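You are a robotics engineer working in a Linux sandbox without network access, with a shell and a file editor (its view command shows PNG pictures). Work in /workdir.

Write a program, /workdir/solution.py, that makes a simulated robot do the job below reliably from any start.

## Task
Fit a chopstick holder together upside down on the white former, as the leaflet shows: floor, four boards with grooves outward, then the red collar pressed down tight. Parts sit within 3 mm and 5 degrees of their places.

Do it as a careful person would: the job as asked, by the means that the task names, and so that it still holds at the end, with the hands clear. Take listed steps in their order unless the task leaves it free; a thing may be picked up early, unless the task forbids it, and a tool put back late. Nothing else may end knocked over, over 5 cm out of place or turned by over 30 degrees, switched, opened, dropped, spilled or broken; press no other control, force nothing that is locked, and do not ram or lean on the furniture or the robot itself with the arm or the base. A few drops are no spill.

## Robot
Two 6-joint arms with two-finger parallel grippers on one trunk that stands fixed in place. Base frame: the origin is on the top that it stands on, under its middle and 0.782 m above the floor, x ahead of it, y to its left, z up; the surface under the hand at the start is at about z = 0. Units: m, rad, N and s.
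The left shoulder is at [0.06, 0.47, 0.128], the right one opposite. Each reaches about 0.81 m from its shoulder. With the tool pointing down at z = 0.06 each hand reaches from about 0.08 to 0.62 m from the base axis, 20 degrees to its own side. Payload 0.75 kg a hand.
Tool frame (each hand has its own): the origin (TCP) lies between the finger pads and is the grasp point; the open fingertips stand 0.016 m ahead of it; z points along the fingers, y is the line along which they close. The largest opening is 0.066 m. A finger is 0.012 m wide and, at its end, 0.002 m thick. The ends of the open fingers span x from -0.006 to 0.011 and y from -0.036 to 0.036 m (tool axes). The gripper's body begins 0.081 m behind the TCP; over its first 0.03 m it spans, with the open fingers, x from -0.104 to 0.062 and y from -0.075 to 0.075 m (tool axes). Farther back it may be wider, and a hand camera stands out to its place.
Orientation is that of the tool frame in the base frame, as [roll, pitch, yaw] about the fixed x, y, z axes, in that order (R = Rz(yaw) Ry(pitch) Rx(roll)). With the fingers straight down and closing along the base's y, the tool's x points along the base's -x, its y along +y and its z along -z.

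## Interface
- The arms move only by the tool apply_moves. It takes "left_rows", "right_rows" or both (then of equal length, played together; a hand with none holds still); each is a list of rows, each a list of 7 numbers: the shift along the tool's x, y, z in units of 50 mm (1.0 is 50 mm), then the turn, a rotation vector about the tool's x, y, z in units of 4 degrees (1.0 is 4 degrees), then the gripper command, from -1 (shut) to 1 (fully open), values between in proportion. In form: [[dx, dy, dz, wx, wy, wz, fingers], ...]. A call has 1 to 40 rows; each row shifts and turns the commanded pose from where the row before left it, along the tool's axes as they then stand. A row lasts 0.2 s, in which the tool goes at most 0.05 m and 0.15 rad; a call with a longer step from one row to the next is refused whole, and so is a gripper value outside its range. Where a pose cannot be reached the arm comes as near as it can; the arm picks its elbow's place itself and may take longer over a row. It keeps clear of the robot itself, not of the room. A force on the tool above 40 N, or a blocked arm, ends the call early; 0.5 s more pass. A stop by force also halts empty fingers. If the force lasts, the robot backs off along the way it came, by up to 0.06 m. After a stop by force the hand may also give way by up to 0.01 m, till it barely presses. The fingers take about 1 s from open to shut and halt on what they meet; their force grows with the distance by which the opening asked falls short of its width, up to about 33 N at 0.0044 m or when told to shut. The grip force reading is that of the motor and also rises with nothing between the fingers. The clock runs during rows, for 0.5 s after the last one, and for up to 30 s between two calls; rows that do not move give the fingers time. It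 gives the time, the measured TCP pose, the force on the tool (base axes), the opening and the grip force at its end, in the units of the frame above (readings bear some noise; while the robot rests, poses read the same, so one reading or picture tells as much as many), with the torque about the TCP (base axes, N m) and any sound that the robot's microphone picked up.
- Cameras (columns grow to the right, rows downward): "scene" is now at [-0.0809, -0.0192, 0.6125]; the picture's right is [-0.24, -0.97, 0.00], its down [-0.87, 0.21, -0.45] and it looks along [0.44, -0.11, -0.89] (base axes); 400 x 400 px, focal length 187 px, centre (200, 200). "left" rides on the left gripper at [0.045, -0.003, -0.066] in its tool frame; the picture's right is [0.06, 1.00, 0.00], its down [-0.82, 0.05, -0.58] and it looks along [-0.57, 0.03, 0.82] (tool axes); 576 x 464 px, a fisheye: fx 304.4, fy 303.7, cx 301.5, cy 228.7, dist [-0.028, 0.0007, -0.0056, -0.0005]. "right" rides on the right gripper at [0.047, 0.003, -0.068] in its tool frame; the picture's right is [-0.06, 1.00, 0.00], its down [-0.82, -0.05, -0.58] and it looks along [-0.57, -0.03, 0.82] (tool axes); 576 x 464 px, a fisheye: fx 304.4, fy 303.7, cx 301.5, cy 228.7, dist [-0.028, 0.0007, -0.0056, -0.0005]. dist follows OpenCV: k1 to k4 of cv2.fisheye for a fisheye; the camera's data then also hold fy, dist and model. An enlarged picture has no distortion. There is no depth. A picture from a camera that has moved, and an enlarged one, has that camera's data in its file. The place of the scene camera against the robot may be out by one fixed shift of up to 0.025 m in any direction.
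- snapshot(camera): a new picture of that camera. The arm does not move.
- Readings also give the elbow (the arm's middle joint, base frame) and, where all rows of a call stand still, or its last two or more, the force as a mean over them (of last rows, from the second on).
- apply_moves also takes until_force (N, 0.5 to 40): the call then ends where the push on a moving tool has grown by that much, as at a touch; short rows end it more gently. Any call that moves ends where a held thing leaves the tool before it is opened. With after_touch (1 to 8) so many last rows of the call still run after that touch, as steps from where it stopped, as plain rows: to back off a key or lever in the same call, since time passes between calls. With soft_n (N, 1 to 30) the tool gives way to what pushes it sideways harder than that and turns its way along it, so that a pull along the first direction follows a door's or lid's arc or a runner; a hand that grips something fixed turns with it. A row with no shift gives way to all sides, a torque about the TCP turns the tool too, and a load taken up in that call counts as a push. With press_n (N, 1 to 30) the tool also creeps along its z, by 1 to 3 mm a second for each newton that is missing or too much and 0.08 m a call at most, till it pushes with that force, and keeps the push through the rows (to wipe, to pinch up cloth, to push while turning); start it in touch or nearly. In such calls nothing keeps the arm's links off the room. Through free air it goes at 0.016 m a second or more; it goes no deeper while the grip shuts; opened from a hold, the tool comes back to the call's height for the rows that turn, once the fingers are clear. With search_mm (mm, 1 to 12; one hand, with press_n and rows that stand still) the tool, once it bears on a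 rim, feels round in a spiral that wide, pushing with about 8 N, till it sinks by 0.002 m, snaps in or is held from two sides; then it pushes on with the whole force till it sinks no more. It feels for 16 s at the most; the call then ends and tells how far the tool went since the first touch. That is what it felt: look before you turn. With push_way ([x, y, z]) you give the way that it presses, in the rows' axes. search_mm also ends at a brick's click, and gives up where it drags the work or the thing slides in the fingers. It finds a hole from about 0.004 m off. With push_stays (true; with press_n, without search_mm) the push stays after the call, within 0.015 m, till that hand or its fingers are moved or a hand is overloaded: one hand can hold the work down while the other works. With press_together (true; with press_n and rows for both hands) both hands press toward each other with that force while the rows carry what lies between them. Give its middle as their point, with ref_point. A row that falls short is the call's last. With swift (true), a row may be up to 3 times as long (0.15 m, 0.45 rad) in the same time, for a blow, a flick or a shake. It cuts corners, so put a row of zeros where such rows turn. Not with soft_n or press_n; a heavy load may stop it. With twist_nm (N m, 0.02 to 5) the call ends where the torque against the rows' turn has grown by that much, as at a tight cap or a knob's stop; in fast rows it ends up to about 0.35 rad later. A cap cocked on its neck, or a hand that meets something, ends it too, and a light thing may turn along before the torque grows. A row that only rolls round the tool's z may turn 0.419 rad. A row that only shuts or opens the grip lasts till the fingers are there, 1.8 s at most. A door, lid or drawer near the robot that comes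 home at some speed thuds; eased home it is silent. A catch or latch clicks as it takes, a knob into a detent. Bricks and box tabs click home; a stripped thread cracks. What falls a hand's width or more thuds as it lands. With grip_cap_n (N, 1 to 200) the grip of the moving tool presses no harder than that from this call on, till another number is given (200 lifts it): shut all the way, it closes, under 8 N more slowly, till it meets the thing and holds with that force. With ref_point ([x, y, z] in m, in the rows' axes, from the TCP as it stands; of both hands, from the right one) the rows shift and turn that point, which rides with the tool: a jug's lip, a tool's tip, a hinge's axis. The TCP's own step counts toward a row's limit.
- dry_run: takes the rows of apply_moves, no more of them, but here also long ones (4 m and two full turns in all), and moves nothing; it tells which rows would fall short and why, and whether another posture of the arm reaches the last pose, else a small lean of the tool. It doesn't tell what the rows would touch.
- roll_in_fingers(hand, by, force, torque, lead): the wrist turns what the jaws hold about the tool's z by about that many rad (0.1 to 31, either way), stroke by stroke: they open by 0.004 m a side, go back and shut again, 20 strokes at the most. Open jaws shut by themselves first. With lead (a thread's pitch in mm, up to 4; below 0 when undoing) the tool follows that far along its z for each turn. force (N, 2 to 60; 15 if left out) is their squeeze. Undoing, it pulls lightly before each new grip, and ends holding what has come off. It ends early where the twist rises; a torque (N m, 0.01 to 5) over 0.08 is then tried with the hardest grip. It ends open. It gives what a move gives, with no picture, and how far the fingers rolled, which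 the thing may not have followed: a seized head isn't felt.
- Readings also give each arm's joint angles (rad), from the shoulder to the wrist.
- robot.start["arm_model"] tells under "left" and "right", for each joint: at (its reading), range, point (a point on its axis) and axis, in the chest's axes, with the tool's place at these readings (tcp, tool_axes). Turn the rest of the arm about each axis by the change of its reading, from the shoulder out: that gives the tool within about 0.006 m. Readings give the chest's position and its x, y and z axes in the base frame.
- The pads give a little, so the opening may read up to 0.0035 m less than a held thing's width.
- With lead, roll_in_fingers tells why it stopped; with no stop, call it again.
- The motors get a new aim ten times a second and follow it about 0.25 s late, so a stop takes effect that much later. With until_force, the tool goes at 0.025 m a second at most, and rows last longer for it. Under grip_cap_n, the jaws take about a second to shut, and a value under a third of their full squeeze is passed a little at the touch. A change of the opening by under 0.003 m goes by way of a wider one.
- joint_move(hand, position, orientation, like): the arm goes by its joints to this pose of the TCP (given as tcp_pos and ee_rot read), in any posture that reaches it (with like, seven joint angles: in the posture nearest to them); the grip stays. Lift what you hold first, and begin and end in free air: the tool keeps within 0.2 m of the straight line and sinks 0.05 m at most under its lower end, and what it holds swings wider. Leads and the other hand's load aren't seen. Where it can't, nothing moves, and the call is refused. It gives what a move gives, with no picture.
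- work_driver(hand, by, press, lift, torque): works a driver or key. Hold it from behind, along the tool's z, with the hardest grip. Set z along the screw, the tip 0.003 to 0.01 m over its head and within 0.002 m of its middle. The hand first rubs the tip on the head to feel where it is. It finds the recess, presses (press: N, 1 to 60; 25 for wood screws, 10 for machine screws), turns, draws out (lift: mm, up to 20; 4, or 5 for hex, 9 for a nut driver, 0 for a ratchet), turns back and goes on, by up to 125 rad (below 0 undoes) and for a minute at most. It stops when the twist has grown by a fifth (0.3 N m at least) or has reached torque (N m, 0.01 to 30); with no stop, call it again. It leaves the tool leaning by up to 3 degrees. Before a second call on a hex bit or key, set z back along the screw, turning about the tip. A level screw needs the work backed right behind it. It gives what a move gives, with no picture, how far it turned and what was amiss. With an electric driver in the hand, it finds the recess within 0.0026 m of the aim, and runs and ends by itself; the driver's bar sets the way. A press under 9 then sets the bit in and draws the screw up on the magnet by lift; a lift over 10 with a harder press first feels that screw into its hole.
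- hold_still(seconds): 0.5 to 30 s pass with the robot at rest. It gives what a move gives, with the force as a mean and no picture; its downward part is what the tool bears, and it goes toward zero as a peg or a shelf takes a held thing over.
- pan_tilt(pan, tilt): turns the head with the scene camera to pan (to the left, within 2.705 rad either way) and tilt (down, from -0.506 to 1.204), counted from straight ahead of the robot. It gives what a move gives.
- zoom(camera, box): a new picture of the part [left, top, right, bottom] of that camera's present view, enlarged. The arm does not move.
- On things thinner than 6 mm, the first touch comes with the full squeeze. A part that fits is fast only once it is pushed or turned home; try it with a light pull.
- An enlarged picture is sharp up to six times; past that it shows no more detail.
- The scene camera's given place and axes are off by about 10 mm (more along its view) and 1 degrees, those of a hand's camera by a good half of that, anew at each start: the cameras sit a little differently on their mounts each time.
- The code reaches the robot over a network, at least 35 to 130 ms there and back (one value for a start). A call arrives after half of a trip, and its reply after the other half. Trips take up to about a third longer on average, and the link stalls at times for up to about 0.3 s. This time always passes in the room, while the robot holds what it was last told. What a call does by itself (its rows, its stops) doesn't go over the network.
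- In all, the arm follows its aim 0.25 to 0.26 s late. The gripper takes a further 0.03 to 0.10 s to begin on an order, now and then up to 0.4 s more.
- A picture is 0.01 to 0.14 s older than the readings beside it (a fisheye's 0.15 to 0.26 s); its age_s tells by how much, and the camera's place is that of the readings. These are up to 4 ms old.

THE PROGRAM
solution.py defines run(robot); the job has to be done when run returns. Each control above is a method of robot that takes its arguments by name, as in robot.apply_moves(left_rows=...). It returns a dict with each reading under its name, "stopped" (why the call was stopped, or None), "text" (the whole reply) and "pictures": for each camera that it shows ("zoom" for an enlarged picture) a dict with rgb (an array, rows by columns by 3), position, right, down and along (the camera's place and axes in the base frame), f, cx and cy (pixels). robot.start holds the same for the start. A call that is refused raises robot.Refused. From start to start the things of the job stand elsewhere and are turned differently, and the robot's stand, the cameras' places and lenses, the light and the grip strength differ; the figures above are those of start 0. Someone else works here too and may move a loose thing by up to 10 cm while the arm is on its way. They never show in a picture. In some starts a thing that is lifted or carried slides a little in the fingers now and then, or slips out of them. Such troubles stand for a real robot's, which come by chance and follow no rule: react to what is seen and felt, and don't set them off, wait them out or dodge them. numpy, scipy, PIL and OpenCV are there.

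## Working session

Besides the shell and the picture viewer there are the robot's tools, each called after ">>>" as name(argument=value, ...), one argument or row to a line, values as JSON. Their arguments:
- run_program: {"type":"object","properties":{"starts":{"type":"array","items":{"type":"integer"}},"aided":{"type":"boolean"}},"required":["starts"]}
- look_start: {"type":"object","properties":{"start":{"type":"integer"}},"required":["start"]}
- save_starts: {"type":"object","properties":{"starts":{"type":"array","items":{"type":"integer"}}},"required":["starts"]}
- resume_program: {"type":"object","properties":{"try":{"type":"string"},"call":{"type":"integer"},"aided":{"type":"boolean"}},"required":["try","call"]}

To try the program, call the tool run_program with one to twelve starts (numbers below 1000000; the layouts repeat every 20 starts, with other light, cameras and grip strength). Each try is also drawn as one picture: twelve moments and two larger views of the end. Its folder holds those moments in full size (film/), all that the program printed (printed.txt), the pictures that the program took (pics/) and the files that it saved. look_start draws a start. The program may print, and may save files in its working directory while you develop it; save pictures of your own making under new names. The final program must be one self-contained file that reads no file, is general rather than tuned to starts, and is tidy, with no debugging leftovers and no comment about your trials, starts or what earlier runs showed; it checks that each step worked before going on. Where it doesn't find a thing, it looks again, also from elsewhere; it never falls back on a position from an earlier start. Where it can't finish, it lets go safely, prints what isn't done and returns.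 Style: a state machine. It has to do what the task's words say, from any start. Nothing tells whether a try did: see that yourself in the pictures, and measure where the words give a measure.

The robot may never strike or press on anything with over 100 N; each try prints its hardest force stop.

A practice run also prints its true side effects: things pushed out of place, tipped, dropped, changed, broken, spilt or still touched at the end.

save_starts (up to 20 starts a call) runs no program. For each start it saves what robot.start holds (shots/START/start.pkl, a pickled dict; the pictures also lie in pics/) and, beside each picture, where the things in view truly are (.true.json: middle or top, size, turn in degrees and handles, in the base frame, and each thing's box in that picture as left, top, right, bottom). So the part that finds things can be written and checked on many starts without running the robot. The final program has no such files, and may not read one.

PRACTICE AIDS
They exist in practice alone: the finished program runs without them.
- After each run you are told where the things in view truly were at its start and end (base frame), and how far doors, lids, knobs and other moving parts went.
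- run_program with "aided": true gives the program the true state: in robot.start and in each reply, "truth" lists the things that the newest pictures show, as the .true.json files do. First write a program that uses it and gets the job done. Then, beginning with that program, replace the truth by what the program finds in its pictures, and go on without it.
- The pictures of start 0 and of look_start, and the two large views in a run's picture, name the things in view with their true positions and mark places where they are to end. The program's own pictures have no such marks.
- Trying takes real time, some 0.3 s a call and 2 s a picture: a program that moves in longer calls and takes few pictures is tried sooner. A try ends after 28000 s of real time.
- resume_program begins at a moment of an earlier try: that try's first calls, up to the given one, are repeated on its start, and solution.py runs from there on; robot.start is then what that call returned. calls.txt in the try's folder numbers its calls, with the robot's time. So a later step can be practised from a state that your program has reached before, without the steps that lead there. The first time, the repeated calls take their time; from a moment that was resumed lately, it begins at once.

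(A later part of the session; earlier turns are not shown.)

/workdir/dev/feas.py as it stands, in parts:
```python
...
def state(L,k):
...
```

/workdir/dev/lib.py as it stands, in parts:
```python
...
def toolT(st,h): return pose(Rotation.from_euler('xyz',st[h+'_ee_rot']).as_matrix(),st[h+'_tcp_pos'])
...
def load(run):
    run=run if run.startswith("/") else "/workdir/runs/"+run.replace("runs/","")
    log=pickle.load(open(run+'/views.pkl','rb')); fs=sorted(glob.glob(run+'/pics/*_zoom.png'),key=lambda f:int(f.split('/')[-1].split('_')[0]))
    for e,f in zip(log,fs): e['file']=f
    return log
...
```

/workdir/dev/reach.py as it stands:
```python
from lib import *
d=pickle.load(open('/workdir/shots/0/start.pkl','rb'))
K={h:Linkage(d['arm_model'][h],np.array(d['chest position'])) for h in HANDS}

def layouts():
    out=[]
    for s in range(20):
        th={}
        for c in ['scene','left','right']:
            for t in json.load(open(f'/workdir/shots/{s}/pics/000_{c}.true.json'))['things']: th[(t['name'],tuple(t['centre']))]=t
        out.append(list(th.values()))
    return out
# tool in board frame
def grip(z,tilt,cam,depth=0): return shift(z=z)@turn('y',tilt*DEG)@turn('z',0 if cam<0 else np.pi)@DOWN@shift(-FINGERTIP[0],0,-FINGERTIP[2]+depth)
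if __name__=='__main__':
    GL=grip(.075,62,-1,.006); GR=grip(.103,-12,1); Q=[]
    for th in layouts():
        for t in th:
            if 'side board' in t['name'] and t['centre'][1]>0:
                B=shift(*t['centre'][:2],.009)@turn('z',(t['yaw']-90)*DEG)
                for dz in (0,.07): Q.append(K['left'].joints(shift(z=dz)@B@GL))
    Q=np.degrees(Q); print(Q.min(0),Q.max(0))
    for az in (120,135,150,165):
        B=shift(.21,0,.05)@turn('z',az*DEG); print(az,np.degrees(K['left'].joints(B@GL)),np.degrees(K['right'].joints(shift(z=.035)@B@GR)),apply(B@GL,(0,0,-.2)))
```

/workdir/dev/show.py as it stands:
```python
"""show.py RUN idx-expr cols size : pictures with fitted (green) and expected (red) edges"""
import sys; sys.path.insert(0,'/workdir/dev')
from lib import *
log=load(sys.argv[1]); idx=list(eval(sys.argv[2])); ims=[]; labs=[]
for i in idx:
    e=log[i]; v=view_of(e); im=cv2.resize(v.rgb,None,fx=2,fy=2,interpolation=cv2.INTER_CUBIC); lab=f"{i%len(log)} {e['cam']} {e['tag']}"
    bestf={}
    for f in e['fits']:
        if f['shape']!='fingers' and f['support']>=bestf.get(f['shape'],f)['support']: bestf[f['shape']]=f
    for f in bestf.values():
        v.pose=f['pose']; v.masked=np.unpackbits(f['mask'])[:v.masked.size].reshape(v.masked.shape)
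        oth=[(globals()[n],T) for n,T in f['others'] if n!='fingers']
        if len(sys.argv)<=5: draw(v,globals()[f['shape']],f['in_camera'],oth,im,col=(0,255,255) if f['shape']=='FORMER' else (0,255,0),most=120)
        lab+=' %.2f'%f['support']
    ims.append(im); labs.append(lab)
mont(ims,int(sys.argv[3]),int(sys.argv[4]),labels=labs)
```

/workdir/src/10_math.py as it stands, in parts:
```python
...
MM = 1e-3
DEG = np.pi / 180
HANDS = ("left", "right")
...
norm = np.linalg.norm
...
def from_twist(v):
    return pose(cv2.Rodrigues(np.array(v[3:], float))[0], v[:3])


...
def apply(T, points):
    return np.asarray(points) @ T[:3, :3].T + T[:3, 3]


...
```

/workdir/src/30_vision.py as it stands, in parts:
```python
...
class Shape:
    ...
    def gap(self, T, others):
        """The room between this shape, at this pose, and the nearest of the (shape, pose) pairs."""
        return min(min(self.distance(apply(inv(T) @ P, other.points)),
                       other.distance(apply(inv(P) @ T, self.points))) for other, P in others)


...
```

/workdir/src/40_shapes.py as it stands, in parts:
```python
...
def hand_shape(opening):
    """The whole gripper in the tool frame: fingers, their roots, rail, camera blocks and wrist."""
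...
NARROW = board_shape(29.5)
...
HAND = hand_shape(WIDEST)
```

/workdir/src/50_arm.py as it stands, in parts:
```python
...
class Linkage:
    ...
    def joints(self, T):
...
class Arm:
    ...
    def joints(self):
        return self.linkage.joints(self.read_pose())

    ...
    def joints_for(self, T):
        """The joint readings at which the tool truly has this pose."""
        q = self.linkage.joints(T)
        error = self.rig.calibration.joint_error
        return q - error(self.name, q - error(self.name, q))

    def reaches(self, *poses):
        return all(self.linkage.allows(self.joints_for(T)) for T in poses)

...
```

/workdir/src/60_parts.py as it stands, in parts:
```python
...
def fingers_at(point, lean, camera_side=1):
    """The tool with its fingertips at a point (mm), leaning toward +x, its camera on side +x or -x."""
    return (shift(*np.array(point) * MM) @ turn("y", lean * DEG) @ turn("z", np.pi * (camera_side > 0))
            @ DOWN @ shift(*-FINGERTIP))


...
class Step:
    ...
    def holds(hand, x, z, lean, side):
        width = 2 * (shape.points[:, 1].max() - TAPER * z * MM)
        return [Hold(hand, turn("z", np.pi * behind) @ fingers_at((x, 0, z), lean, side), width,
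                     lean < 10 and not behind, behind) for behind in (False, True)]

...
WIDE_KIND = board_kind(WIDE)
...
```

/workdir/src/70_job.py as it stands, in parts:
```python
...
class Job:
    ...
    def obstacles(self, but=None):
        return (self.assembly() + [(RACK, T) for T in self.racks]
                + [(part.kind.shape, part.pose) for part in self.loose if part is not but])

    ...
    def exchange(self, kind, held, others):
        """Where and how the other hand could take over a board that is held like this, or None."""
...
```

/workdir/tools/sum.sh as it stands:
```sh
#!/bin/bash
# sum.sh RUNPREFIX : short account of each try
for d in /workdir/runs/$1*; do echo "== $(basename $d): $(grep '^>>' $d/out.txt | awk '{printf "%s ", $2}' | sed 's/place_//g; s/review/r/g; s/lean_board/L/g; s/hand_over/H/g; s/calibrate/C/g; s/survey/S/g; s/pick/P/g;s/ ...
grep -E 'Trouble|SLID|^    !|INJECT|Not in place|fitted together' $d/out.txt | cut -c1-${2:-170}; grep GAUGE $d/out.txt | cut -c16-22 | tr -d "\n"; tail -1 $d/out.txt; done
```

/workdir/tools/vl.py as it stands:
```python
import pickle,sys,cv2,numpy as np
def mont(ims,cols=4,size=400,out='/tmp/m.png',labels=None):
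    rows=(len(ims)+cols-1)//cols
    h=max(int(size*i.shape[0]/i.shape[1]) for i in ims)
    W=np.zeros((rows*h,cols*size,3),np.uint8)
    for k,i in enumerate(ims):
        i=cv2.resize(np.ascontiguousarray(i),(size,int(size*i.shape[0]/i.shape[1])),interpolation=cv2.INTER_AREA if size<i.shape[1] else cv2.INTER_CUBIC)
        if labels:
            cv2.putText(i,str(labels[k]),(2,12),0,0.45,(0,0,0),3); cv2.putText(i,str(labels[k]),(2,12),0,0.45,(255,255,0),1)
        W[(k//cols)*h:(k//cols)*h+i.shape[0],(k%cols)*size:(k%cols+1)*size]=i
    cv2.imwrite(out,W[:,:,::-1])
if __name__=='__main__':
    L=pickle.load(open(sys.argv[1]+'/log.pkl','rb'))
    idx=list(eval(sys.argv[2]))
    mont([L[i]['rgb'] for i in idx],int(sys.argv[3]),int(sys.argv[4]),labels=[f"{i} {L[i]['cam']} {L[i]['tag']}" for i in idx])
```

>>> run_program(
  starts=[200,201,217,214],
  aided=true,
)

```text
start 200: the program ran to its end; ended at 1548 s after 956 calls; force stops 0; side effects: none; picture: runs/024_start200/film.png
truly, at the start (base frame, m): narrow side board middle [0.251, 0.103, 0.068], turned -87.0 degrees; narrow side board middle [0.369, -0.331, 0.068], turned -94.0 degrees; wide side board middle [0.411, 0.112, 0.068], turned -87.0 degrees; wide side board middle [0.331, 0.108, 0.068], turned -87.0 degrees; floor piece middle [0.282, 0.01, 0.028], turned -87.0 degrees; clamping collar middle [0.262, -0.324, 0.018], turned 4.0 degrees; rough wooden holder middle [0.285, 0.27, 0.032], turned -160.0 degrees; rough wooden holder middle [0.37, 0.29, 0.032], turned -162.0 degrees; parts board middle [0.329, 0.062, 0.014], turned -87.0 degrees; gluing former middle [0.325, -0.15, 0.06], turned -90.0 degrees; rough wooden holder middle [0.455, 0.315, 0.032], turned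 -157.0 degrees; rough wooden holder middle [0.58, 0.25, 0.059], turned -62.0 degrees; rough wooden holder middle [0.35, 0.44, 0.032], turned -110.0 degrees; parts board middle [0.283, -0.361, 0.014], turned -94.0 degrees; holder leaflet middle [0.614, -0.074, 0.133], turned -87.0 degrees; wood chip middle [0.596, 0.379, 0.003], turned -12.0 degrees
truly, at the end (base frame, m): narrow side board middle [0.325, -0.121, 0.073], turned 180.0 degrees; narrow side board middle [0.325, -0.179, 0.073], turned 0.0 degrees; wide side board middle [0.354, -0.15, 0.073], turned 90.0 degrees; wide side board middle [0.296, -0.15, 0.073], turned -90.0 degrees; floor piece middle [0.325, -0.15, 0.116], turned 90.0 degrees; clamping collar middle [0.325, -0.15, 0.071], turned 90.0 degrees; rough wooden holder middle [0.35, 0.44, 0.032], turned -110.0 degrees; grinder switch middle [0.448, -0.596, 0.068], slid to -0.0 (shut 0.0, open 0.012); rough wooden holder middle [0.285, 0.27, 0.032], turned -160.0 degrees; speed dial middle [0.339, -0.618, 0.025], turned to 90.0 degrees (shut 0.0, open 180.0); rough wooden holder middle [0.37, 0.29, 0.032], turned -162.0 degrees; angle grinder middle [0.414, -0.587, 0.034], turned -4.0 degrees; hand brush middle [0.32, 0.63, 0.039], turned -82.0 degrees; parts board middle [0.283, -0.361, 0.014], turned -94.0 degrees; rough wooden holder middle [0.455, 0.315, 0.032], turned -157.0 degrees; mounted sanding disc middle [0.535, -0.522, 0.05], turned -4.0 degrees
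truly, parts that move: sanding pad turns from 0 (shut) to 360 (open) degrees: -0 at the start, -0 to -0 on the way, -0 at the end; grinder switch slides from 0 (shut) to 12 (open) mm: -0 at the start, -0 to -0 on the way, -0 at the end; speed dial turns from 0 (shut) to 180 (open) degrees: 90 at the start, 90 to 90 on the way, 90 at the end

start 201: the program ran to its end; ended at 778 s after 514 calls; force stops 0; side effects: none; picture: runs/024_start201/film.png
truly, at the start (base frame, m): narrow side board middle [0.257, 0.096, 0.068], turned -89.0 degrees; narrow side board middle [0.357, -0.314, 0.068], turned -86.0 degrees; wide side board middle [0.417, 0.098, 0.068], turned -89.0 degrees; wide side board middle [0.337, 0.097, 0.068], turned -89.0 degrees; floor piece middle [0.284, 0.001, 0.028], turned -89.0 degrees; clamping collar middle [0.26, -0.42, 0.018], turned -93.0 degrees; gluing former middle [0.325, -0.15, 0.06], turned -90.0 degrees; parts board middle [0.333, 0.052, 0.014], turned -89.0 degrees; rough wooden holder middle [0.285, 0.27, 0.032], turned -160.0 degrees; rough wooden holder middle [0.37, 0.29, 0.032], turned -162.0 degrees; holder leaflet middle [0.594, -0.076, 0.133], turned -86.0 degrees; rough wooden holder middle [0.455, 0.315, 0.032], turned -157.0 degrees; rough wooden holder middle [0.58, 0.25, 0.059], turned -62.0 degrees; parts board middle [0.276, -0.355, 0.014], turned -86.0 degrees; rough wooden holder middle [0.35, 0.44, 0.032], turned -110.0 degrees; rough wooden holder middle [0.525, -0.381, 0.059], turned -82.0 degrees
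truly, at the end (base frame, m): narrow side board middle [0.325, -0.121, 0.073], turned -180.0 degrees; narrow side board middle [0.325, -0.18, 0.073], turned 0.0 degrees; wide side board middle [0.27, -0.098, 0.052], turned -154.0 degrees; wide side board middle [0.296, -0.151, 0.073], turned -90.0 degrees; floor piece middle [0.325, -0.15, 0.116], turned 90.0 degrees; clamping collar middle [0.26, -0.42, 0.018], turned -93.0 degrees; rough wooden holder middle [0.35, 0.44, 0.032], turned -110.0 degrees; grinder switch middle [0.448, -0.596, 0.068], slid to -0.0 (shut 0.0, open 0.012); rough wooden holder middle [0.285, 0.27, 0.032], turned -160.0 degrees; speed dial middle [0.339, -0.618, 0.025], turned to 90.0 degrees (shut 0.0, open 180.0); rough wooden holder middle [0.37, 0.29, 0.032], turned -162.0 degrees; angle grinder middle [0.414, -0.587, 0.034], turned -4.0 degrees; hand brush middle [0.32, 0.63, 0.039], turned -82.0 degrees; parts board middle [0.276, -0.355, 0.014], turned -86.0 degrees; rough wooden holder middle [0.455, 0.315, 0.032], turned -157.0 degrees; mounted sanding disc middle [0.535, -0.522, 0.05], turned -4.0 degrees
truly, parts that move: grinder switch slides from 0 (shut) to 12 (open) mm: -0 at the start, -0 to -0 on the way, -0 at the end; sanding pad turns from 0 (shut) to 360 (open) degrees: -0 at the start, -0 to -0 on the way, -0 at the end; speed dial turns from 0 (shut) to 180 (open) degrees: 90 at the start, 90 to 90 on the way, 90 at the end

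start 217: the program ran to its end; ended at 951 s after 644 calls; force stops 0; side effects: none; picture: runs/024_start217/film.png
truly, at the start (base frame, m): narrow side board middle [0.303, 0.099, 0.068], turned -86.0 degrees; narrow side board middle [0.402, -0.343, 0.068], turned -93.0 degrees; wide side board middle [0.463, 0.109, 0.068], turned -86.0 degrees; wide side board middle [0.383, 0.104, 0.068], turned -86.0 degrees; floor piece middle [0.334, 0.006, 0.028], turned -86.0 degrees; clamping collar middle [0.222, -0.385, 0.018], turned 121.0 degrees; gluing former middle [0.325, -0.15, 0.06], turned -90.0 degrees; rough wooden holder middle [0.285, 0.27, 0.032], turned -160.0 degrees; rough wooden holder middle [0.37, 0.29, 0.032], turned -162.0 degrees; parts board middle [0.381, 0.059, 0.014], turned -86.0 degrees; rough wooden holder middle [0.455, 0.315, 0.032], turned -157.0 degrees; parts board middle [0.316, -0.374, 0.014], turned -93.0 degrees; rough wooden holder middle [0.58, 0.25, 0.059], turned -62.0 degrees; rough wooden holder middle [0.35, 0.44, 0.032], turned -110.0 degrees; holder leaflet middle [0.623, -0.06, 0.133], turned -90.0 degrees; rough wooden holder middle [0.525, -0.381, 0.059], turned -82.0 degrees
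truly, at the end (base frame, m): narrow side board middle [0.325, -0.121, 0.073], turned 180.0 degrees; narrow side board middle [0.325, -0.179, 0.073], turned 0.0 degrees; wide side board middle [0.354, -0.15, 0.073], turned 90.0 degrees; wide side board middle [0.296, -0.15, 0.073], turned -90.0 degrees; floor piece middle [0.325, -0.15, 0.116], turned -90.0 degrees; clamping collar middle [0.325, -0.15, 0.07], turned 90.0 degrees; rough wooden holder middle [0.35, 0.44, 0.032], turned -110.0 degrees; grinder switch middle [0.448, -0.596, 0.068], slid to -0.0 (shut 0.0, open 0.012); speed dial middle [0.339, -0.618, 0.025], turned to 90.0 degrees (shut 0.0, open 180.0); rough wooden holder middle [0.285, 0.27, 0.032], turned -160.0 degrees; rough wooden holder middle [0.37, 0.29, 0.032], turned -162.0 degrees; angle grinder middle [0.414, -0.587, 0.034], turned -4.0 degrees; hand brush middle [0.32, 0.63, 0.039], turned -82.0 degrees; parts board middle [0.316, -0.373, 0.014], turned -93.0 degrees; rough wooden holder middle [0.455, 0.315, 0.032], turned -157.0 degrees; mounted sanding disc middle [0.535, -0.522, 0.05], turned -4.0 degrees
truly, parts that move: grinder switch slides from 0 (shut) to 12 (open) mm: -0 at the start, -0 to -0 on the way, -0 at the end; sanding pad turns from 0 (shut) to 360 (open) degrees: -0 at the start, -0 to -0 on the way, -0 at the end; speed dial turns from 0 (shut) to 180 (open) degrees: 90 at the start, 90 to 90 on the way, 90 at the end

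start 214: the program ran to its end; ended at 1021 s after 610 calls; force stops 0; side effects: none; picture: runs/024_start214/film.png
truly, at the start (base frame, m): narrow side board middle [0.252, 0.145, 0.068], turned -91.0 degrees; narrow side board middle [0.383, -0.263, 0.068], turned -90.0 degrees; wide side board middle [0.412, 0.142, 0.068], turned -91.0 degrees; wide side board middle [0.332, 0.144, 0.068], turned -91.0 degrees; floor piece middle [0.276, 0.05, 0.028], turned -91.0 degrees; clamping collar middle [0.175, -0.264, 0.018], turned -83.0 degrees; gluing former middle [0.275, -0.1, 0.06], turned -90.0 degrees; holder leaflet middle [0.57, -0.015, 0.133], turned -92.0 degrees; rough wooden holder middle [0.235, 0.32, 0.032], turned -160.0 degrees; parts board middle [0.327, 0.099, 0.014], turned -91.0 degrees; rough wooden holder middle [0.32, 0.34, 0.032], turned -162.0 degrees; rough wooden holder middle [0.405, 0.365, 0.032], turned -157.0 degrees; parts board middle [0.299, -0.298, 0.014], turned -90.0 degrees; rough wooden holder middle [0.53, 0.3, 0.059], turned -62.0 degrees; rough wooden holder middle [0.475, -0.331, 0.059], turned -82.0 degrees; rough wooden holder middle [0.3, 0.49, 0.032], turned -110.0 degrees
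truly, at the end (base frame, m): narrow side board middle [0.275, -0.071, 0.073], turned 180.0 degrees; narrow side board middle [0.275, -0.129, 0.073], turned 0.0 degrees; wide side board middle [0.304, -0.1, 0.073], turned 90.0 degrees; wide side board middle [0.246, -0.1, 0.073], turned -90.0 degrees; floor piece middle [0.275, -0.1, 0.116], turned -90.0 degrees; clamping collar middle [0.275, -0.1, 0.071], turned -90.0 degrees; grinder switch middle [0.398, -0.546, 0.068], slid to -0.0 (shut 0.0, open 0.012); rough wooden holder middle [0.32, 0.34, 0.032], turned -162.0 degrees; rough wooden holder middle [0.235, 0.32, 0.032], turned -160.0 degrees; speed dial middle [0.289, -0.568, 0.025], turned to 90.0 degrees (shut 0.0, open 180.0); rough wooden holder middle [0.3, 0.49, 0.032], turned -110.0 degrees; angle grinder middle [0.364, -0.537, 0.034], turned -4.0 degrees; rough wooden holder middle [0.405, 0.365, 0.032], turned -157.0 degrees; sanding pad middle [0.485, -0.483, 0.049], turned to -0.0 degrees (shut 0.0, open 360.0); mounted sanding disc middle [0.485, -0.472, 0.05], turned -4.0 degrees; hand brush middle [0.27, 0.68, 0.039], turned -82.0 degrees
truly, parts that move: grinder switch slides from 0 (shut) to 12 (open) mm: -0 at the start, -0 to -0 on the way, -0 at the end; sanding pad turns from 0 (shut) to 360 (open) degrees: -0 at the start, -0 to -0 on the way, -0 at the end; speed dial turns from 0 (shut) to 180 (open) degrees: 90 at the start, 90 to 90 on the way, 90 at the end
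```

```bash
cd /workdir; bash tools/sum.sh 024 110 | grep -v "injected drop"; for r in 200 201 217 214; do grep LOOSE runs/024_start$r/out.txt | grep -o "('[A-Z]*', '[^']*', True)" | tr '\n' ' '; echo; done
```

```text
== 024_start200: C S P floor REC r S P floor r S P board REC r S P push_free REC r S P H REC r S P H H board r L r S P REC r S P H board r L r S P H board r L r S P push_free REC r S P H REC H r H board r L r L r L r L r S P collar r G press r G finish 
INJECT floor place_floor right [301.6 -52.2 152.2 | 0.1 -0.3 -87.3] call 72 pic 27
    ! call 73 right None ['heard: thud']
INJECT right narrow board place_board right [340.2 -240.5 49.7 | -10.3 -11.4 -82.0] call 171 pic 72
Trouble in PUSH_FREE: the right narrow board could not be gripped and was pushed aside
   SLID NARROW pic 128 [-1.42  0.74  2.48] [ 0.42 -2.61 -0.13] tips now [-1.6  -0.02 98.51]
    ! call 324 right at [303.7 -148.1 249.7 | -99.0 -105.9 -37.4] ["right joints allow a turn about the tool's
Trouble in HAND_OVER: stopped in row 5 (right hand): the held thing left the tool; the commanded pose is now t
INJECT left narrow board pick left [251.4 107.5 35.4 | 0.6 0.1 -176.3] call 484 pic 180
Trouble in PUSH_FREE: the far wide board could not be gripped and was pushed aside
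    ! call 728 right at [245.7 18.4 160.0 | -111.4 -74.6 -62.7] ["right hand out of reach, approached as far a
Trouble in HAND_OVER: the right arm fell short
The holder is fitted together.
 71.30  70.69 cpu 259 s, 300 pictures
== 024_start201: C S P floor REC r S P floor r S P board r L r S P H REC r S P board r L r S P H REC r S P H H board r L r S P H board REC REC REC REC REC REC finish 
INJECT floor place_floor right [316.0 -112.4 154.8 | -0.5 -0.5 -89.2] call 74 pic 28
    ! call 75 right None ['heard: thud']
INJECT left narrow board hand_over left [234.4 55.3 47.8 | 2.1 -1.1 163.6] call 223 pic 88
INJECT near wide board hand_over left [262.8 45.0 49.9 | 5.4 0.2 158.2] call 321 pic 121
INJECT far wide board place_board right [264.4 -79.7 50.2 | 16.1 -7.3 131.2] call 480 pic 167
Trouble in RECOVER: the former is not to be seen
Trouble in RECOVER: the former is not to be seen
Trouble in RECOVER: the former is not to be seen
Trouble in RECOVER: the former is not to be seen
Trouble in RECOVER: the former is not to be seen
Trouble in RECOVER: the former is not to be seen
Not in place: far wide board, collar.
cpu 107 s, 185 pictures
== 024_start214: C S P floor r P board r L r P REC r S P H board r L r S P REC r S P H board r L r S P H REC r S P H board r L r S P REC r S P collar r G press r G finish 
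INJECT left narrow board pick left [251.9 147.1 44.5 | 1.6 -0.3 179.6] call 156 pic 45
INJECT near wide board pick left [332.3 146.0 43.5 | 1.0 -0.6 179.0] call 268 pic 84
   SLID WIDE pic 121 [-0.38  0.37 -0.08] [-0.1   3.99  0.12] tips now [-5.36  0.03 70.95]
    ! call 389 left at [222.3 20.3 130.0 | 137.3 -45.4 75.7] ["left joints allow a turn about the tool's z of:
Trouble in HAND_OVER: stopped in row 9 (left hand): the held thing left the tool; the commanded pose is now th
   SLID WIDE pic 141 [0.02 0.05 7.01] [-0.11  0.31  0.13] tips now [  3.47  -0.04 102.31]
INJECT collar pick right [179.7 -261.5 58.4 | 8.5 -7.5 -82.3] call 509 pic 156
The holder is fitted together.
 71.54  70.57 cpu 130 s, 181 pictures
== 024_start217: C S P floor r P REC r S P board r L r S P H REC H board r L r S P H board r L r S P REC r S P H board r L r S P collar REC r S P collar r G press r G finish 
INJECT right narrow board pick right [395.3 -340.1 54.6 | -0.8 0.0 176.8] call 100 pic 37
Trouble in HAND_OVER: the part is not where it was
   SLID NARROW pic 86 [-0.24 -0.17  6.17] [-0.49 -0.05  0.08] tips now [-5.35  0.01 77.73]
INJECT far wide board pick left [454.5 112.9 49.4 | -2.9 1.7 -176.0] call 415 pic 135
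   SLID WIDE pic 152 [-0.11  0.17  4.57] [0.59 0.02 0.39] tips now [-7.36  0.07 79.52]
INJECT collar place_collar right [251.0 -302.4 154.3 | 0.3 -0.5 -69.2] call 545 pic 174
    ! call 546 right None ['heard: thud']
The holder is fitted together.
 70.65  70.26 cpu 145 s, 199 pictures
('FLOOR', '[300.4 -56.2 6.0 | 10.8 11.3 -87.5]', True) ('NARROW', '[427.5 174.5 74.1 | 92.5 90.3 -37.7]', True) ('NARROW', '[344.1 -230.2 0.2 | -21.2 -23.7 -81.9]', True) ('NARROW', '[400.3 -108.3 0.9 | 125.5 -1.6 126.0]', True) 
('FLOOR', '[320.2 -77.8 9.2 | -20.8 1.1 0.8]', True) 
('NARROW', '[395.6 -340.1 23.4 | 45.6 -2.3 172.4]', True) ('WIDE', '[453.8 104.5 20.7 | -6.2 -24.4 -173.9]', True) 
('COLLAR', '[179.5 -263.3 11.4 | -8.5 -7.4 96.7]', True) ('COLLAR', '[179.4 -263.2 11.3 | -8.5 -7.4 96.8]', True) ('COLLAR', '[179.5 -263.2 11.3 | -8.6 -7.4 96.8]', True) ('COLLAR', '[179.4 -263.2 11.3 | -8.5 -7.4 96.8]', True) ('WIDE', '[333.4 143.5 26.1 | 1.5 51.1 172.2]', True) ('COLLAR', '[179.4 -263.2 11.3 | -8.5 -7.4 96.8]', True) ('COLLAR', '[179.4 -263.2 11.3 | -8.5 -7.4 96.8]', True) ('WIDE', '[270.5 29.6 29.0 | -133.1 11.1 107.8]', True) ('COLLAR', '[179.4 -263.2 11.3 | -8.5 -7.4 96.8]', True) ('COLLAR', '[175.9 -267.4 10.3 | -7.9 -5.8 105.7]', True) 
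```

```bash
cd /workdir; grep -E "^>>|LOOSE" runs/024_start200/out.txt | sed -n '/call 17[0-9]/,/call 36/p;/pick far wide/,/call 7[4-9]/p' | cut -c1-330; grep -B8 "call 728" runs/024_start200/out.txt | cut -c1-260;  grep -B4 "Trouble in HAND_OVER" runs/024_start217/out.txt | cut -c1-160; grep -B9 "call 389" runs/024_start214/out.txt | cut -c1-130
```

```text
>> recover right narrow board call 174 pic 72 t 245.1
>> review right narrow board call 180 pic 74 t 253.1
>> survey right narrow board call 186 pic 76 t 262.0
   LOOSE [('NARROW', '[251.2 108.5 8.4 | 0.2 0.1 -176.3]', False), ('WIDE', '[331.7 114.1 8.4 | 0.3 0.3 -176.1]', False), ('WIDE', '[412.6 119.7 7.9 | 0.5 0.2 -176.2]', False), ('COLLAR', '[263.8 -320.5 10.0 | -0.2 0.1 4.4]', False), ('NARROW', '[427.5 174.5 74.1 | 92.5 90.3 -37.7]', True)]
>> pick right narrow board call 257 pic 105 t 433.6
>> push_free right narrow board call 257 pic 105 t 433.6
>> recover right narrow board call 267 pic 105 t 456.6
>> review right narrow board call 274 pic 107 t 465.0
>> survey right narrow board call 280 pic 109 t 474.0
   LOOSE [('NARROW', '[252.4 108.9 6.4 | -0.1 -0.0 -176.2]', False), ('WIDE', '[331.7 114.1 8.4 | 0.4 0.3 -176.2]', False), ('WIDE', '[412.1 120.1 9.4 | 7.7 0.4 -176.1]', False), ('COLLAR', '[263.8 -320.5 10.1 | -0.2 0.1 4.3]', False), ('NARROW', '[344.1 -230.2 0.2 | -21.2 -23.7 -81.9]', True)]
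>> pick right narrow board call 310 pic 125 t 558.8
>> hand_over right narrow board call 321 pic 129 t 570.6
>> recover right narrow board call 324 pic 129 t 575.1
>> review right narrow board call 330 pic 131 t 583.9
>> survey right narrow board call 336 pic 133 t 593.0
   LOOSE [('NARROW', '[251.2 108.5 8.4 | 0.2 0.1 -176.3]', False), ('WIDE', '[331.8 114.1 8.3 | 0.4 0.3 -176.2]', False), ('WIDE', '[411.9 120.1 9.7 | 7.7 0.4 -176.1]', False), ('COLLAR', '[263.8 -320.5 10.0 | -0.2 0.1 4.4]', False), ('NARROW', '[400.3 -108.3 0.9 | 125.5 -1.6 126.0]', True)]
>> pick right narrow board call 351 pic 144 t 634.3
>> hand_over right narrow board call 372 pic 148 t 661.4
>> hand_over right narrow board call 398 pic 153 t 708.9
>> place_board right narrow board call 421 pic 158 t 743.9
>> review left narrow board call 438 pic 163 t 770.5
>> lean_board left narrow board call 445 pic 165 t 777.4
>> review left narrow board call 452 pic 165 t 793.5
>> survey left narrow board call 458 pic 167 t 799.1
   LOOSE [('NARROW', '[251.2 108.5 8.4 | 0.2 0.1 -176.3]', False), ('WIDE', '[331.8 114.1 8.3 | 0.4 0.2 -176.2]', False), ('WIDE', '[411.5 119.7 10.2 | 7.8 0.2 -176.2]', False), ('COLLAR', '[263.7 -320.5 10.1 | -0.2 0.1 4.3]', False)]
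>> pick left narrow board call 470 pic 177 t 804.4
>> recover left narrow board call 487 pic 180 t 834.3
>> review left narrow board call 494 pic 182 t 847.7
>> survey left narrow board call 500 pic 184 t 856.6
   LOOSE [('NARROW', '[251.1 108.5 8.5 | 0.2 0.0 -176.5]', False), ('WIDE', '[331.7 114.1 8.4 | 0.4 0.2 -176.2]', False), ('WIDE', '[411.7 119.9 9.9 | 7.8 0.3 -176.3]', False), ('COLLAR', '[263.8 -320.5 10.1 | -0.2 0.1 4.4]', False)]
>> pick left narrow board call 510 pic 192 t 861.9
>> hand_over left narrow board call 523 pic 196 t 886.1
>> place_board left narrow board call 544 pic 201 t 918.1
>> review near wide board call 561 pic 206 t 937.3
>> lean_board near wide board call 568 pic 208 t 944.2
>> review near wide board call 578 pic 208 t 965.1
>> survey near wide board call 584 pic 210 t 970.8
   LOOSE [('WIDE', '[331.7 114.1 8.4 | 0.4 0.2 -176.2]', False), ('WIDE', '[411.6 120.1 10.0 | 7.8 0.5 -176.1]', False), ('COLLAR', '[263.8 -320.5 10.1 | -0.2 0.2 4.3]', False)]
>> pick near wide board call 592 pic 216 t 976.7
>> hand_over near wide board call 603 pic 220 t 997.5
>> place_board near wide board call 624 pic 225 t 1029.5
>> review far wide board call 648 pic 230 t 1055.2
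>> lean_board far wide board call 655 pic 232 t 1062.3
>> review far wide board call 663 pic 232 t 1080.8
>> survey far wide board call 669 pic 234 t 1086.8
   LOOSE [('WIDE', '[412.9 121.1 8.4 | 7.7 0.6 -175.9]', False), ('COLLAR', '[263.8 -320.5 10.1 | -0.2 0.2 4.3]', False)]
>> pick far wide board call 676 pic 239 t 1091.0
>> pick far wide board call 676 pic 239 t 1091.0
>> push_free far wide board call 676 pic 239 t 1091.0
>> push_free far wide board call 676 pic 239 t 1091.0
>> recover far wide board call 687 pic 239 t 1110.8
>> recover far wide board call 687 pic 239 t 1110.8
>> review far wide board call 694 pic 241 t 1118.8
>> review far wide board call 694 pic 241 t 1118.8
>> survey far wide board call 700 pic 243 t 1128.1
>> survey far wide board call 700 pic 243 t 1128.1
   LOOSE [('WIDE', '[383.5 122.1 8.3 | 8.0 0.8 -173.3]', False), ('COLLAR', '[263.7 -320.4 10.2 | -0.2 0.2 4.3]', False)]
   LOOSE [('WIDE', '[383.5 122.1 8.3 | 8.0 0.8 -173.3]', False), ('COLLAR', '[263.7 -320.4 10.2 | -0.2 0.2 4.3]', False)]
>> pick far wide board call 707 pic 248 t 1133.4
>> pick far wide board call 707 pic 248 t 1133.4
>> hand_over far wide board call 726 pic 252 t 1161.5
>> hand_over far wide board call 726 pic 252 t 1161.5
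>> recover far wide board call 728 pic 252 t 1166.5
>> recover far wide board call 728 pic 252 t 1166.5
>> hand_over far wide board call 732 pic 253 t 1170.9
>> hand_over far wide board call 732 pic 253 t 1170.9
>> review far wide board call 760 pic 258 t 1218.3
>> review far wide board call 760 pic 258 t 1218.3
>> hand_over far wide board call 769 pic 260 t 1235.6
>> place_board far wide board call 797 pic 265 t 1280.4
>> review collar call 812 pic 269 t 1312.3
>> lean_board collar call 819 pic 271 t 1320.1
>> review collar call 827 pic 271 t 1339.3
>> lean_board collar call 833 pic 273 t 1345.8
>> review collar call 841 pic 273 t 1372.6
>> lean_board collar call 847 pic 275 t 1379.1
>> review collar call 854 pic 275 t 1398.4
>> lean_board collar call 860 pic 277 t 1404.8
>> review collar call 869 pic 277 t 1427.4
>> survey collar call 875 pic 279 t 1433.8
   LOOSE [('COLLAR', '[263.8 -320.5 10.1 | -0.2 0.1 4.4]', False)]
>> pick collar call 881 pic 283 t 1438.0
>> place_collar collar call 893 pic 287 t 1452.9
>> review  call 919 pic 294 t 1482.8
>> gauge_collar  call 923 pic 295 t 1486.7
>> press_collar  call 929 pic 297 t 1496.6
>> review  call 946 pic 297 t 1529.0
>> gauge_collar  call 949 pic 298 t 1531.5
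>> finish  call 955 pic 300 t 1541.4
    ~ settle right 2.3 -> 0.6 in 5 call 717
    . pic 249 right WIDE sup 0.91 d [0.2 -0.2 0.7 | -0.0 0.0 0.0]
    ~ settle right 3.2 -> 1.1 in 3 call 722
    . pic 250 right WIDE sup 0.90 d [-0.2 -0.3 0.2 | -0.0 0.1 0.0]
    # grip right 58.9 F 22.1 moved [3.0 0.1 -0.7 | 0.2 0.0 0.4] call 724
    . pic 251 right WIDE sup 0.90 d [0.1 -0.4 -2.0 | 0.2 -0.3 0.2]
    . pic 251 right WIDE sup 0.90 d [0.1 -0.4 -2.1 | 0.2 -0.3 0.2]
>> hand_over far wide board call 726 pic 252 t 1161.5
    ! call 728 right at [245.7 18.4 160.0 | -111.4 -74.6 -62.7] ["right hand out of reach, approached as far as the arm can: row 14 (row 14: the arm can't take that pose from this posture; short by 0.005 m and 0.035 rad)", "right joints allow a turn about the 
Trouble in HAND_OVER: the right arm fell short
>> recover far wide board call 728 pic 252 t 1166.5
    ~ settle right 2.8 -> 0.3 in 1 call 226
    . pic 84 right NARROW sup 0.87 d [0.4 -0.0 0.7 | -0.0 0.1 -0.0]
    ~ settle right 0.6 -> 0.6 in 0 call 228
    . pic 85 right NARROW sup 0.59 d [-0.2 -0.1 0.7 | 0.1 0.3 0.1]
Trouble in HAND_OVER: the part is not where it was
    ~ settle left 0.6 -> 0.6 in 0 call 381
    . pic 119 left WIDE sup 0.87 d [0.1 0.0 -0.4 | -0.0 -0.1 -0.0]
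    ~ settle left 0.5 -> 0.5 in 0 call 383
    . pic 120 left WIDE sup 0.86 d [0.0 0.6 1.0 | 0.0 -0.0 -0.0]
    # grip left 62.0 F 32.8 moved [0.0 0.4 0.3 | -0.2 0.2 -0.2] call 385
    . pic 121 left WIDE sup 0.85 d [-4.6 -0.5 -0.1 | -0.1 4.0 0.1]
    . pic 121 left WIDE sup 0.85 d [-4.6 -0.5 -0.1 | -0.1 4.0 0.1]
   SLID WIDE pic 121 [-0.38  0.37 -0.08] [-0.1   3.99  0.12] tips now [-5.36  0.03 70.95]
>> hand_over far wide board call 387 pic 122 t 632.9
    ! call 389 left at [222.3 20.3 130.0 | 137.3 -45.4 75.7] ["left joints allow a turn about the tool's z of: [1.745, -4.189]", '
Trouble in HAND_OVER: stopped in row 9 (left hand): the held thing left the tool; the commanded pose is now the measured one
>> recover far wide board call 389 pic 122 t 637.5
```

```bash
cd /workdir; python3 - <<'E'
import sys; sys.path.insert(0,'/workdir/dev')
from lib import *
log=load('024_start200')
for i in list(range(76,105))+list(range(120,129)):
    e=log[i]; fs=[f for f in e['fits'] if f['shape']=='NARROW']
    near=[(round(float(f['support']),2),int(1e3*norm(apply(f['pose']@f['in_camera'],NARROW.middle)-(.340,-.202,.05)))) for f in fs]
    near=sorted([n for n in near if n[1]<40],reverse=True)[:4]
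    if near: print(i,e['cam'],len(fs),near)
print([t for t in log[77]['truth'] if 'narrow' in t['name']])
E
python3 dev/show.py 024_start200 "[77,74,90,104,128,129]" 3 400
```

```text
77 scene 36 [(0.92, 32), (0.92, 23), (0.9, 17), (0.85, 17)]
78 scene 26 [(0.85, 35), (0.81, 37), (0.81, 31), (0.77, 34)]
94 right 36 [(0.82, 18)]
123 right 31 [(0.8, 1), (0.8, 1), (0.7, 17), (0.64, 8)]
124 right 3 [(0.89, 2), (0.77, 8), (0.71, 11)]
125 right 1 [(0.86, 2)]
126 right 1 [(0.84, 2)]
127 right 1 [(0.82, 2)]
[{'name': 'narrow side board', 'centre': [0.251, 0.103, 0.068], 'size': [0.059, 0.006, 0.118], 'yaw': -87.0, 'tilt': 0, 'foot_top_z': [0.009, 0.127]}, {'name': 'narrow side board', 'centre': [0.34, -0.206, 0.053], 'size': [0.059, 0.006, 0.118], 'yaw': 5.0, 'tilt': 30, 'foot_top_z': [0.0, 0.105]}]
```

View /tmp/m.png

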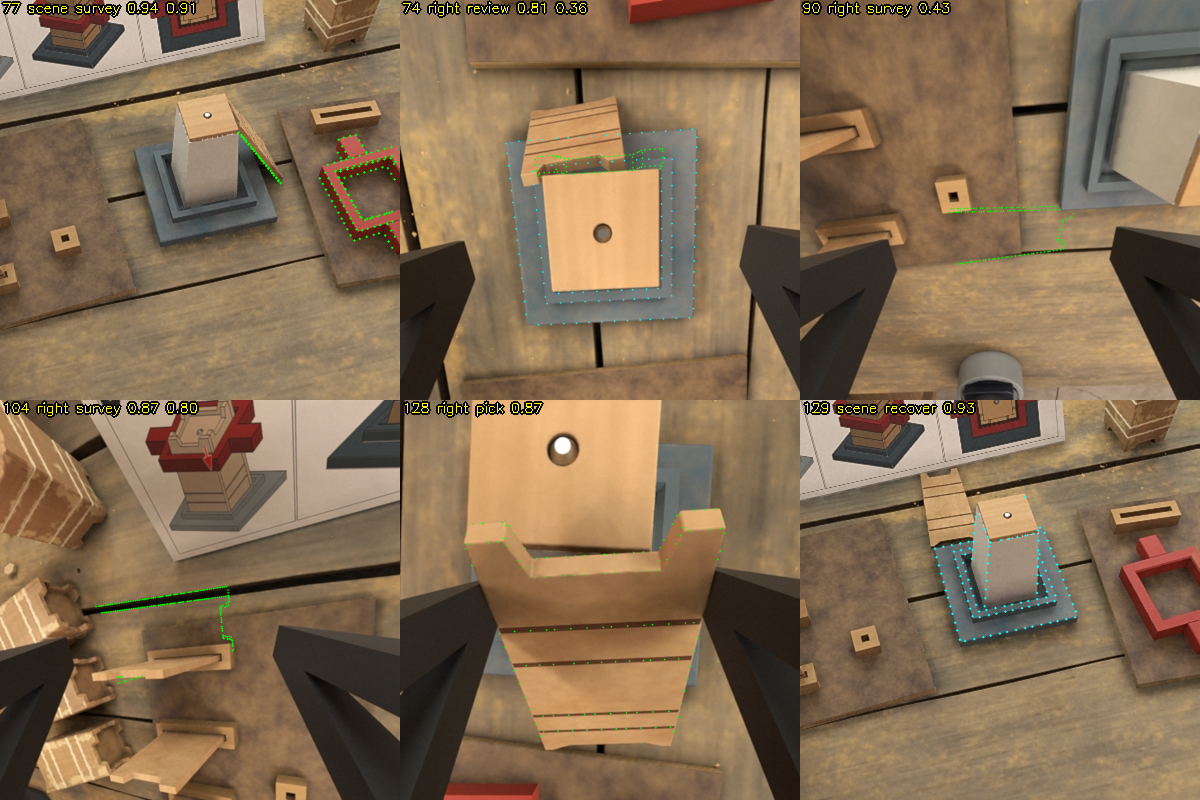

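```bash
cd /workdir/dev; cat > /tmp/w2.py <<'E'
import sys; sys.path.insert(0,'/workdir/dev')
from feas import *
j,p=state(layouts()[0],4)
for tw in ([412.9,121.1,8.4,7.7,0.6,-175.9],[412.9,121.1,8.4,0,0,-175.9]):
    T=from_twist(np.r_[np.array(tw[:3])*MM,np.array(tw[3:])*DEG]); print(T[:3,2])
    for i,h in enumerate(p.kind.holds[:24]):
        if h.hand=='left' and not h.behind:
            tool=T@h.tool; arm=j.left
            print(i,np.degrees(arm.joints_for(tool)).round(),arm.reaches(tool),'z %.2f'%tool[2,2],'low %.0f'%(1e3*apply(tool,np.concatenate(HAND.pieces[2:]))[:,2].min()),'gap %.1f'%(1e3*hand_shape(h.opening).gap(tool,j.obstacles())),bool(j.exchange(p.kind,h,j.obstacles())))
    break
E
python3 /tmp/w2.py
```

```text
[-0.09 -0.01  1.  ]
4 [-67.  36.  99.  85.  61.  50.] True z -0.39 low 18 gap -0.6 True
6 [-68.  36.  99.  85.  62.  50.] True z -0.39 low 20 gap -0.9 True
8 [-70.  45. 100. 100.  77.  35.] True z -0.09 low -17 gap -4.2 True
10 [-64.  31.  94.  63.  53.  73.] True z -0.64 low 61 gap 26.1 False
12 [ -68.   35.   98.   85.   61. -128.] True z -0.39 low 63 gap 29.7 False
14 [ -70.   50.   99.  107.   86. -150.] True z 0.09 low 13 gap -6.6 True
16 [-69.  57.  96. 112.  96.  25.] True z 0.26 low -60 gap -37.9 False
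18 [ -63.   31.   93.   62.   53. -106.] True z -0.64 low 94 gap 41.3 False
20 [ -67.   62.   94.  117.  106. -156.] True z 0.42 low -59 gap -43.5 False
22 [-65.  70.  88. 123. 115.  23.] True z 0.57 low -98 gap -19.1 False
```

```bash
cd /workdir/dev; cat > /tmp/w3.py <<'E'
import sys; sys.path.insert(0,'/workdir/dev')
from feas import *
for lean in (50,53,56,58,60,62):
    print(lean,[[round(1e3*HAND.gap(fingers_at((x,0,z),lean,-1),[(HAND,h.tool)])) for h in WIDE_KIND.holds[:4]] for x,z in ((-5,73),(-1,73),(-1,70))])
E
python3 /tmp/w3.py
```

```text
50 [[-14, -15, -9, -5], [-15, -12, -9, -6], [-15, -12, -7, -3]]
53 [[-12, -9, -6, -3], [-12, -6, -4, -2], [-10, -5, -2, 0]]
56 [[-9, -4, -2, 1], [-9, -6, 0, 3], [-7, -4, 2, 5]]
58 [[-7, -4, 2, 5], [-9, -2, 4, 6], [-6, 0, 5, 7]]
60 [[-7, 0, 5, 7], [-5, 2, 7, 10], [-2, 3, 9, 11]]
62 [[-3, 3, 9, 11], [-1, 5, 9, 13], [2, 7, 12, 14]]
```

```bash
cd /workdir/dev; cat > /tmp/w4.py <<'E'
import sys; sys.path.insert(0,'/workdir/dev')
from reach import *
for r in sorted(glob.glob('/workdir/runs/02[014]_*')):
    log=load(r); out=[]
    for h in HANDS:
        Q=np.array([e['state'][h+'_joint angles'] for e in log]); out.append((Q[:,4].min(),Q[:,4].max(),Q[:,5].min(),Q[:,5].max()))
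    print(r[-12:],np.array(out).ravel())
M=pickle.load(open('/workdir/runs/024_start200/moves.pkl','rb'))
log=load('024_start200')
for i in (251,252,253):
    st=log[i]['state']; print(st['right_joint angles'],K['right'].joints(toolT(st,'right')))
E
python3 /tmp/w4.py; grep "call 728" ../runs/024_start200/out.txt | head -1 | cut -c60-700
```

```text
020_start200 [-1.16  1.18  0.43  1.72 -1.04  0.86  0.2   1.93]
020_start201 [-1.23  1.11  0.41  1.73 -1.49  2.42  0.36  1.92]
020_start212 [-1.59  1.15  0.4   1.76 -0.9   1.    0.65  1.97]
020_start214 [-1.27  1.18  0.38  1.72 -1.2   0.48  0.54  1.96]
021_start200 [-1.17  1.17  0.42  1.72 -0.59  0.56  0.86  1.94]
021_start201 [-1.22  1.11  0.41  1.73 -0.5   0.66  0.82  2.01]
021_start214 [-1.28  1.18  0.38  1.8  -0.59  0.48  0.89  1.95]
021_start217 [-1.21  1.13  0.39  1.73 -0.94  0.56  0.89  1.99]
024_start200 [-1.52  2.04  0.42  1.72 -1.26  1.64  0.26  2.06]
024_start201 [-1.57  1.1   0.42  1.73 -0.5   1.32  0.82  1.92]
024_start214 [-1.92  1.18  0.38  1.78 -0.59  0.59  0.76  1.95]
024_start217 [-1.57  1.12  0.39  1.76 -0.6   0.56  0.78  1.92]
[1.377, 0.969, 0.0, 0.695, -1.222, 1.274, -1.682] [ 1.38  1.17  0.5  -1.22  1.27 -1.68]
[1.223, 0.068, 0.0, 1.944, -0.319, 0.258, -2.929] [ 1.22  0.26  1.75 -0.32  0.26 -2.93]
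[1.087, 0.037, 0.0, 2.143, 1.635, 0.44, 1.124] [1.09 0.23 1.95 1.63 0.44 1.13]
2.7] ["right hand out of reach, approached as far as the arm can: row 14 (row 14: the arm can't take that pose from this posture; short by 0.005 m and 0.035 rad)", "right joints allow a turn about the tool's z of: [4.712, -2.094]"]
```

```bash
cd /workdir/dev; cat > /tmp/w5.py <<'E'
import sys; sys.path.insert(0,'/workdir/dev')
from reach import *
for r in sorted(glob.glob('/workdir/runs/019_*')+glob.glob('/workdir/runs/024_*')):
    M=pickle.load(open(r+'/moves.pkl','rb'))
    big=[(m['tag'],m['hand'][0],m['call'],round(float(np.abs(np.diff(m['aims'],axis=0)).max()),2)) for m in M if len(m['aims'])>1 and np.abs(np.diff(m['aims'],axis=0)).max()>.35]
    print(r[-12:],big[:8])
E
python3 /tmp/w5.py
```

```text
019_start104 []
019_start106 [('lean_board', 'r', 213, 0.38), ('review', 'r', 220, 0.4), ('review', 'r', 385, 0.42), ('lean_board', 'r', 414, 0.38), ('review', 'r', 423, 0.39)]
019_start109 [('place_floor', 'r', 73, 0.37), ('lean_board', 'r', 172, 0.36), ('review', 'r', 179, 0.36)]
019_start110 []
019_start111 []
019_start113 [('calibrate', 'l', 32, 0.43)]
019_start114 [('calibrate', 'l', 32, 0.39)]
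019_start115 [('calibrate', 'l', 32, 0.36), ('review', 'r', 354, 0.35)]
024_start200 [('recover', 'r', 731, 0.38)]
024_start201 [('pick', 'r', 251, 0.38)]
024_start214 [('calibrate', 'l', 32, 0.39)]
024_start217 []
```

```bash
cd /workdir; for r in 200 201 214 217; do grep -B3 "LOOSE.*True" runs/024_start$r/out.txt | grep -v "^--" | cut -c1-40 | grep -B3 LOOSE | grep -v COLLAR | tr -s ' ' | tr '\n' ' ' | sed 's/LOOSE[^.]*\.[^.]*\.[^.]*\./\n/g'; echo; done | cut -c1-150
```

```text
 . pic 46 right FLOOR sup 0.88 d [9.9  . pic 46 right FLOOR sup 0.99 d [-14  . pic 32 scene FLOOR sup 0.72 d [-1.  
4 |  . pic 104 right NARROW sup 0.84 d [-  . pic 103 left NARROW sup 0.83 d [-3  . pic 104 right WIDE sup 0.80 d [0.4  
4 |  . pic 124 right NARROW sup 0.77 d [1  . pic 123 right NARROW sup 0.80 d [0  . pic 124 right WIDE sup 0.68 d [0.5  
4 |  . pic 143 right NARROW sup 0.63 d [3  . pic 134 scene NARROW sup 0.97 d [-  . pic 143 right WIDE sup 0.88 d [33.  
4 | 
 . pic 44 left FLOOR sup 0.70 d [-6.8  . pic 44 left FLOOR sup 0.41 d [-2.9  . pic 33 scene FLOOR sup 0.67 d [0.5  
3 |  
 
3 |   
6 |  
3 | -  . pic 93 left WIDE sup 0.42 d [4.0 -  . pic 88 scene WIDE sup 0.97 d [-3.1  . pic 93 left NARROW sup 0.78 d [1.0  
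1 | -  
0 | -  . pic 131 left WIDE sup 0.99 d [29.7  . pic 127 scene WIDE sup 0.94 d [-0.  . pic 131 left NARROW sup 0.57 d [3. 
 . pic 54 right NARROW sup 0.64 d [-1  . pic 42 scene NARROW sup 0.79 d [-0  . pic 54 right WIDE sup 0.65 d [8.5   
2 |  . pic 139 scene WIDE sup 0.38 d [0.1  . pic 139 scene WIDE sup 0.82 d [-3.  . pic 147 left NARROW sup 0.77 d [-0 
```

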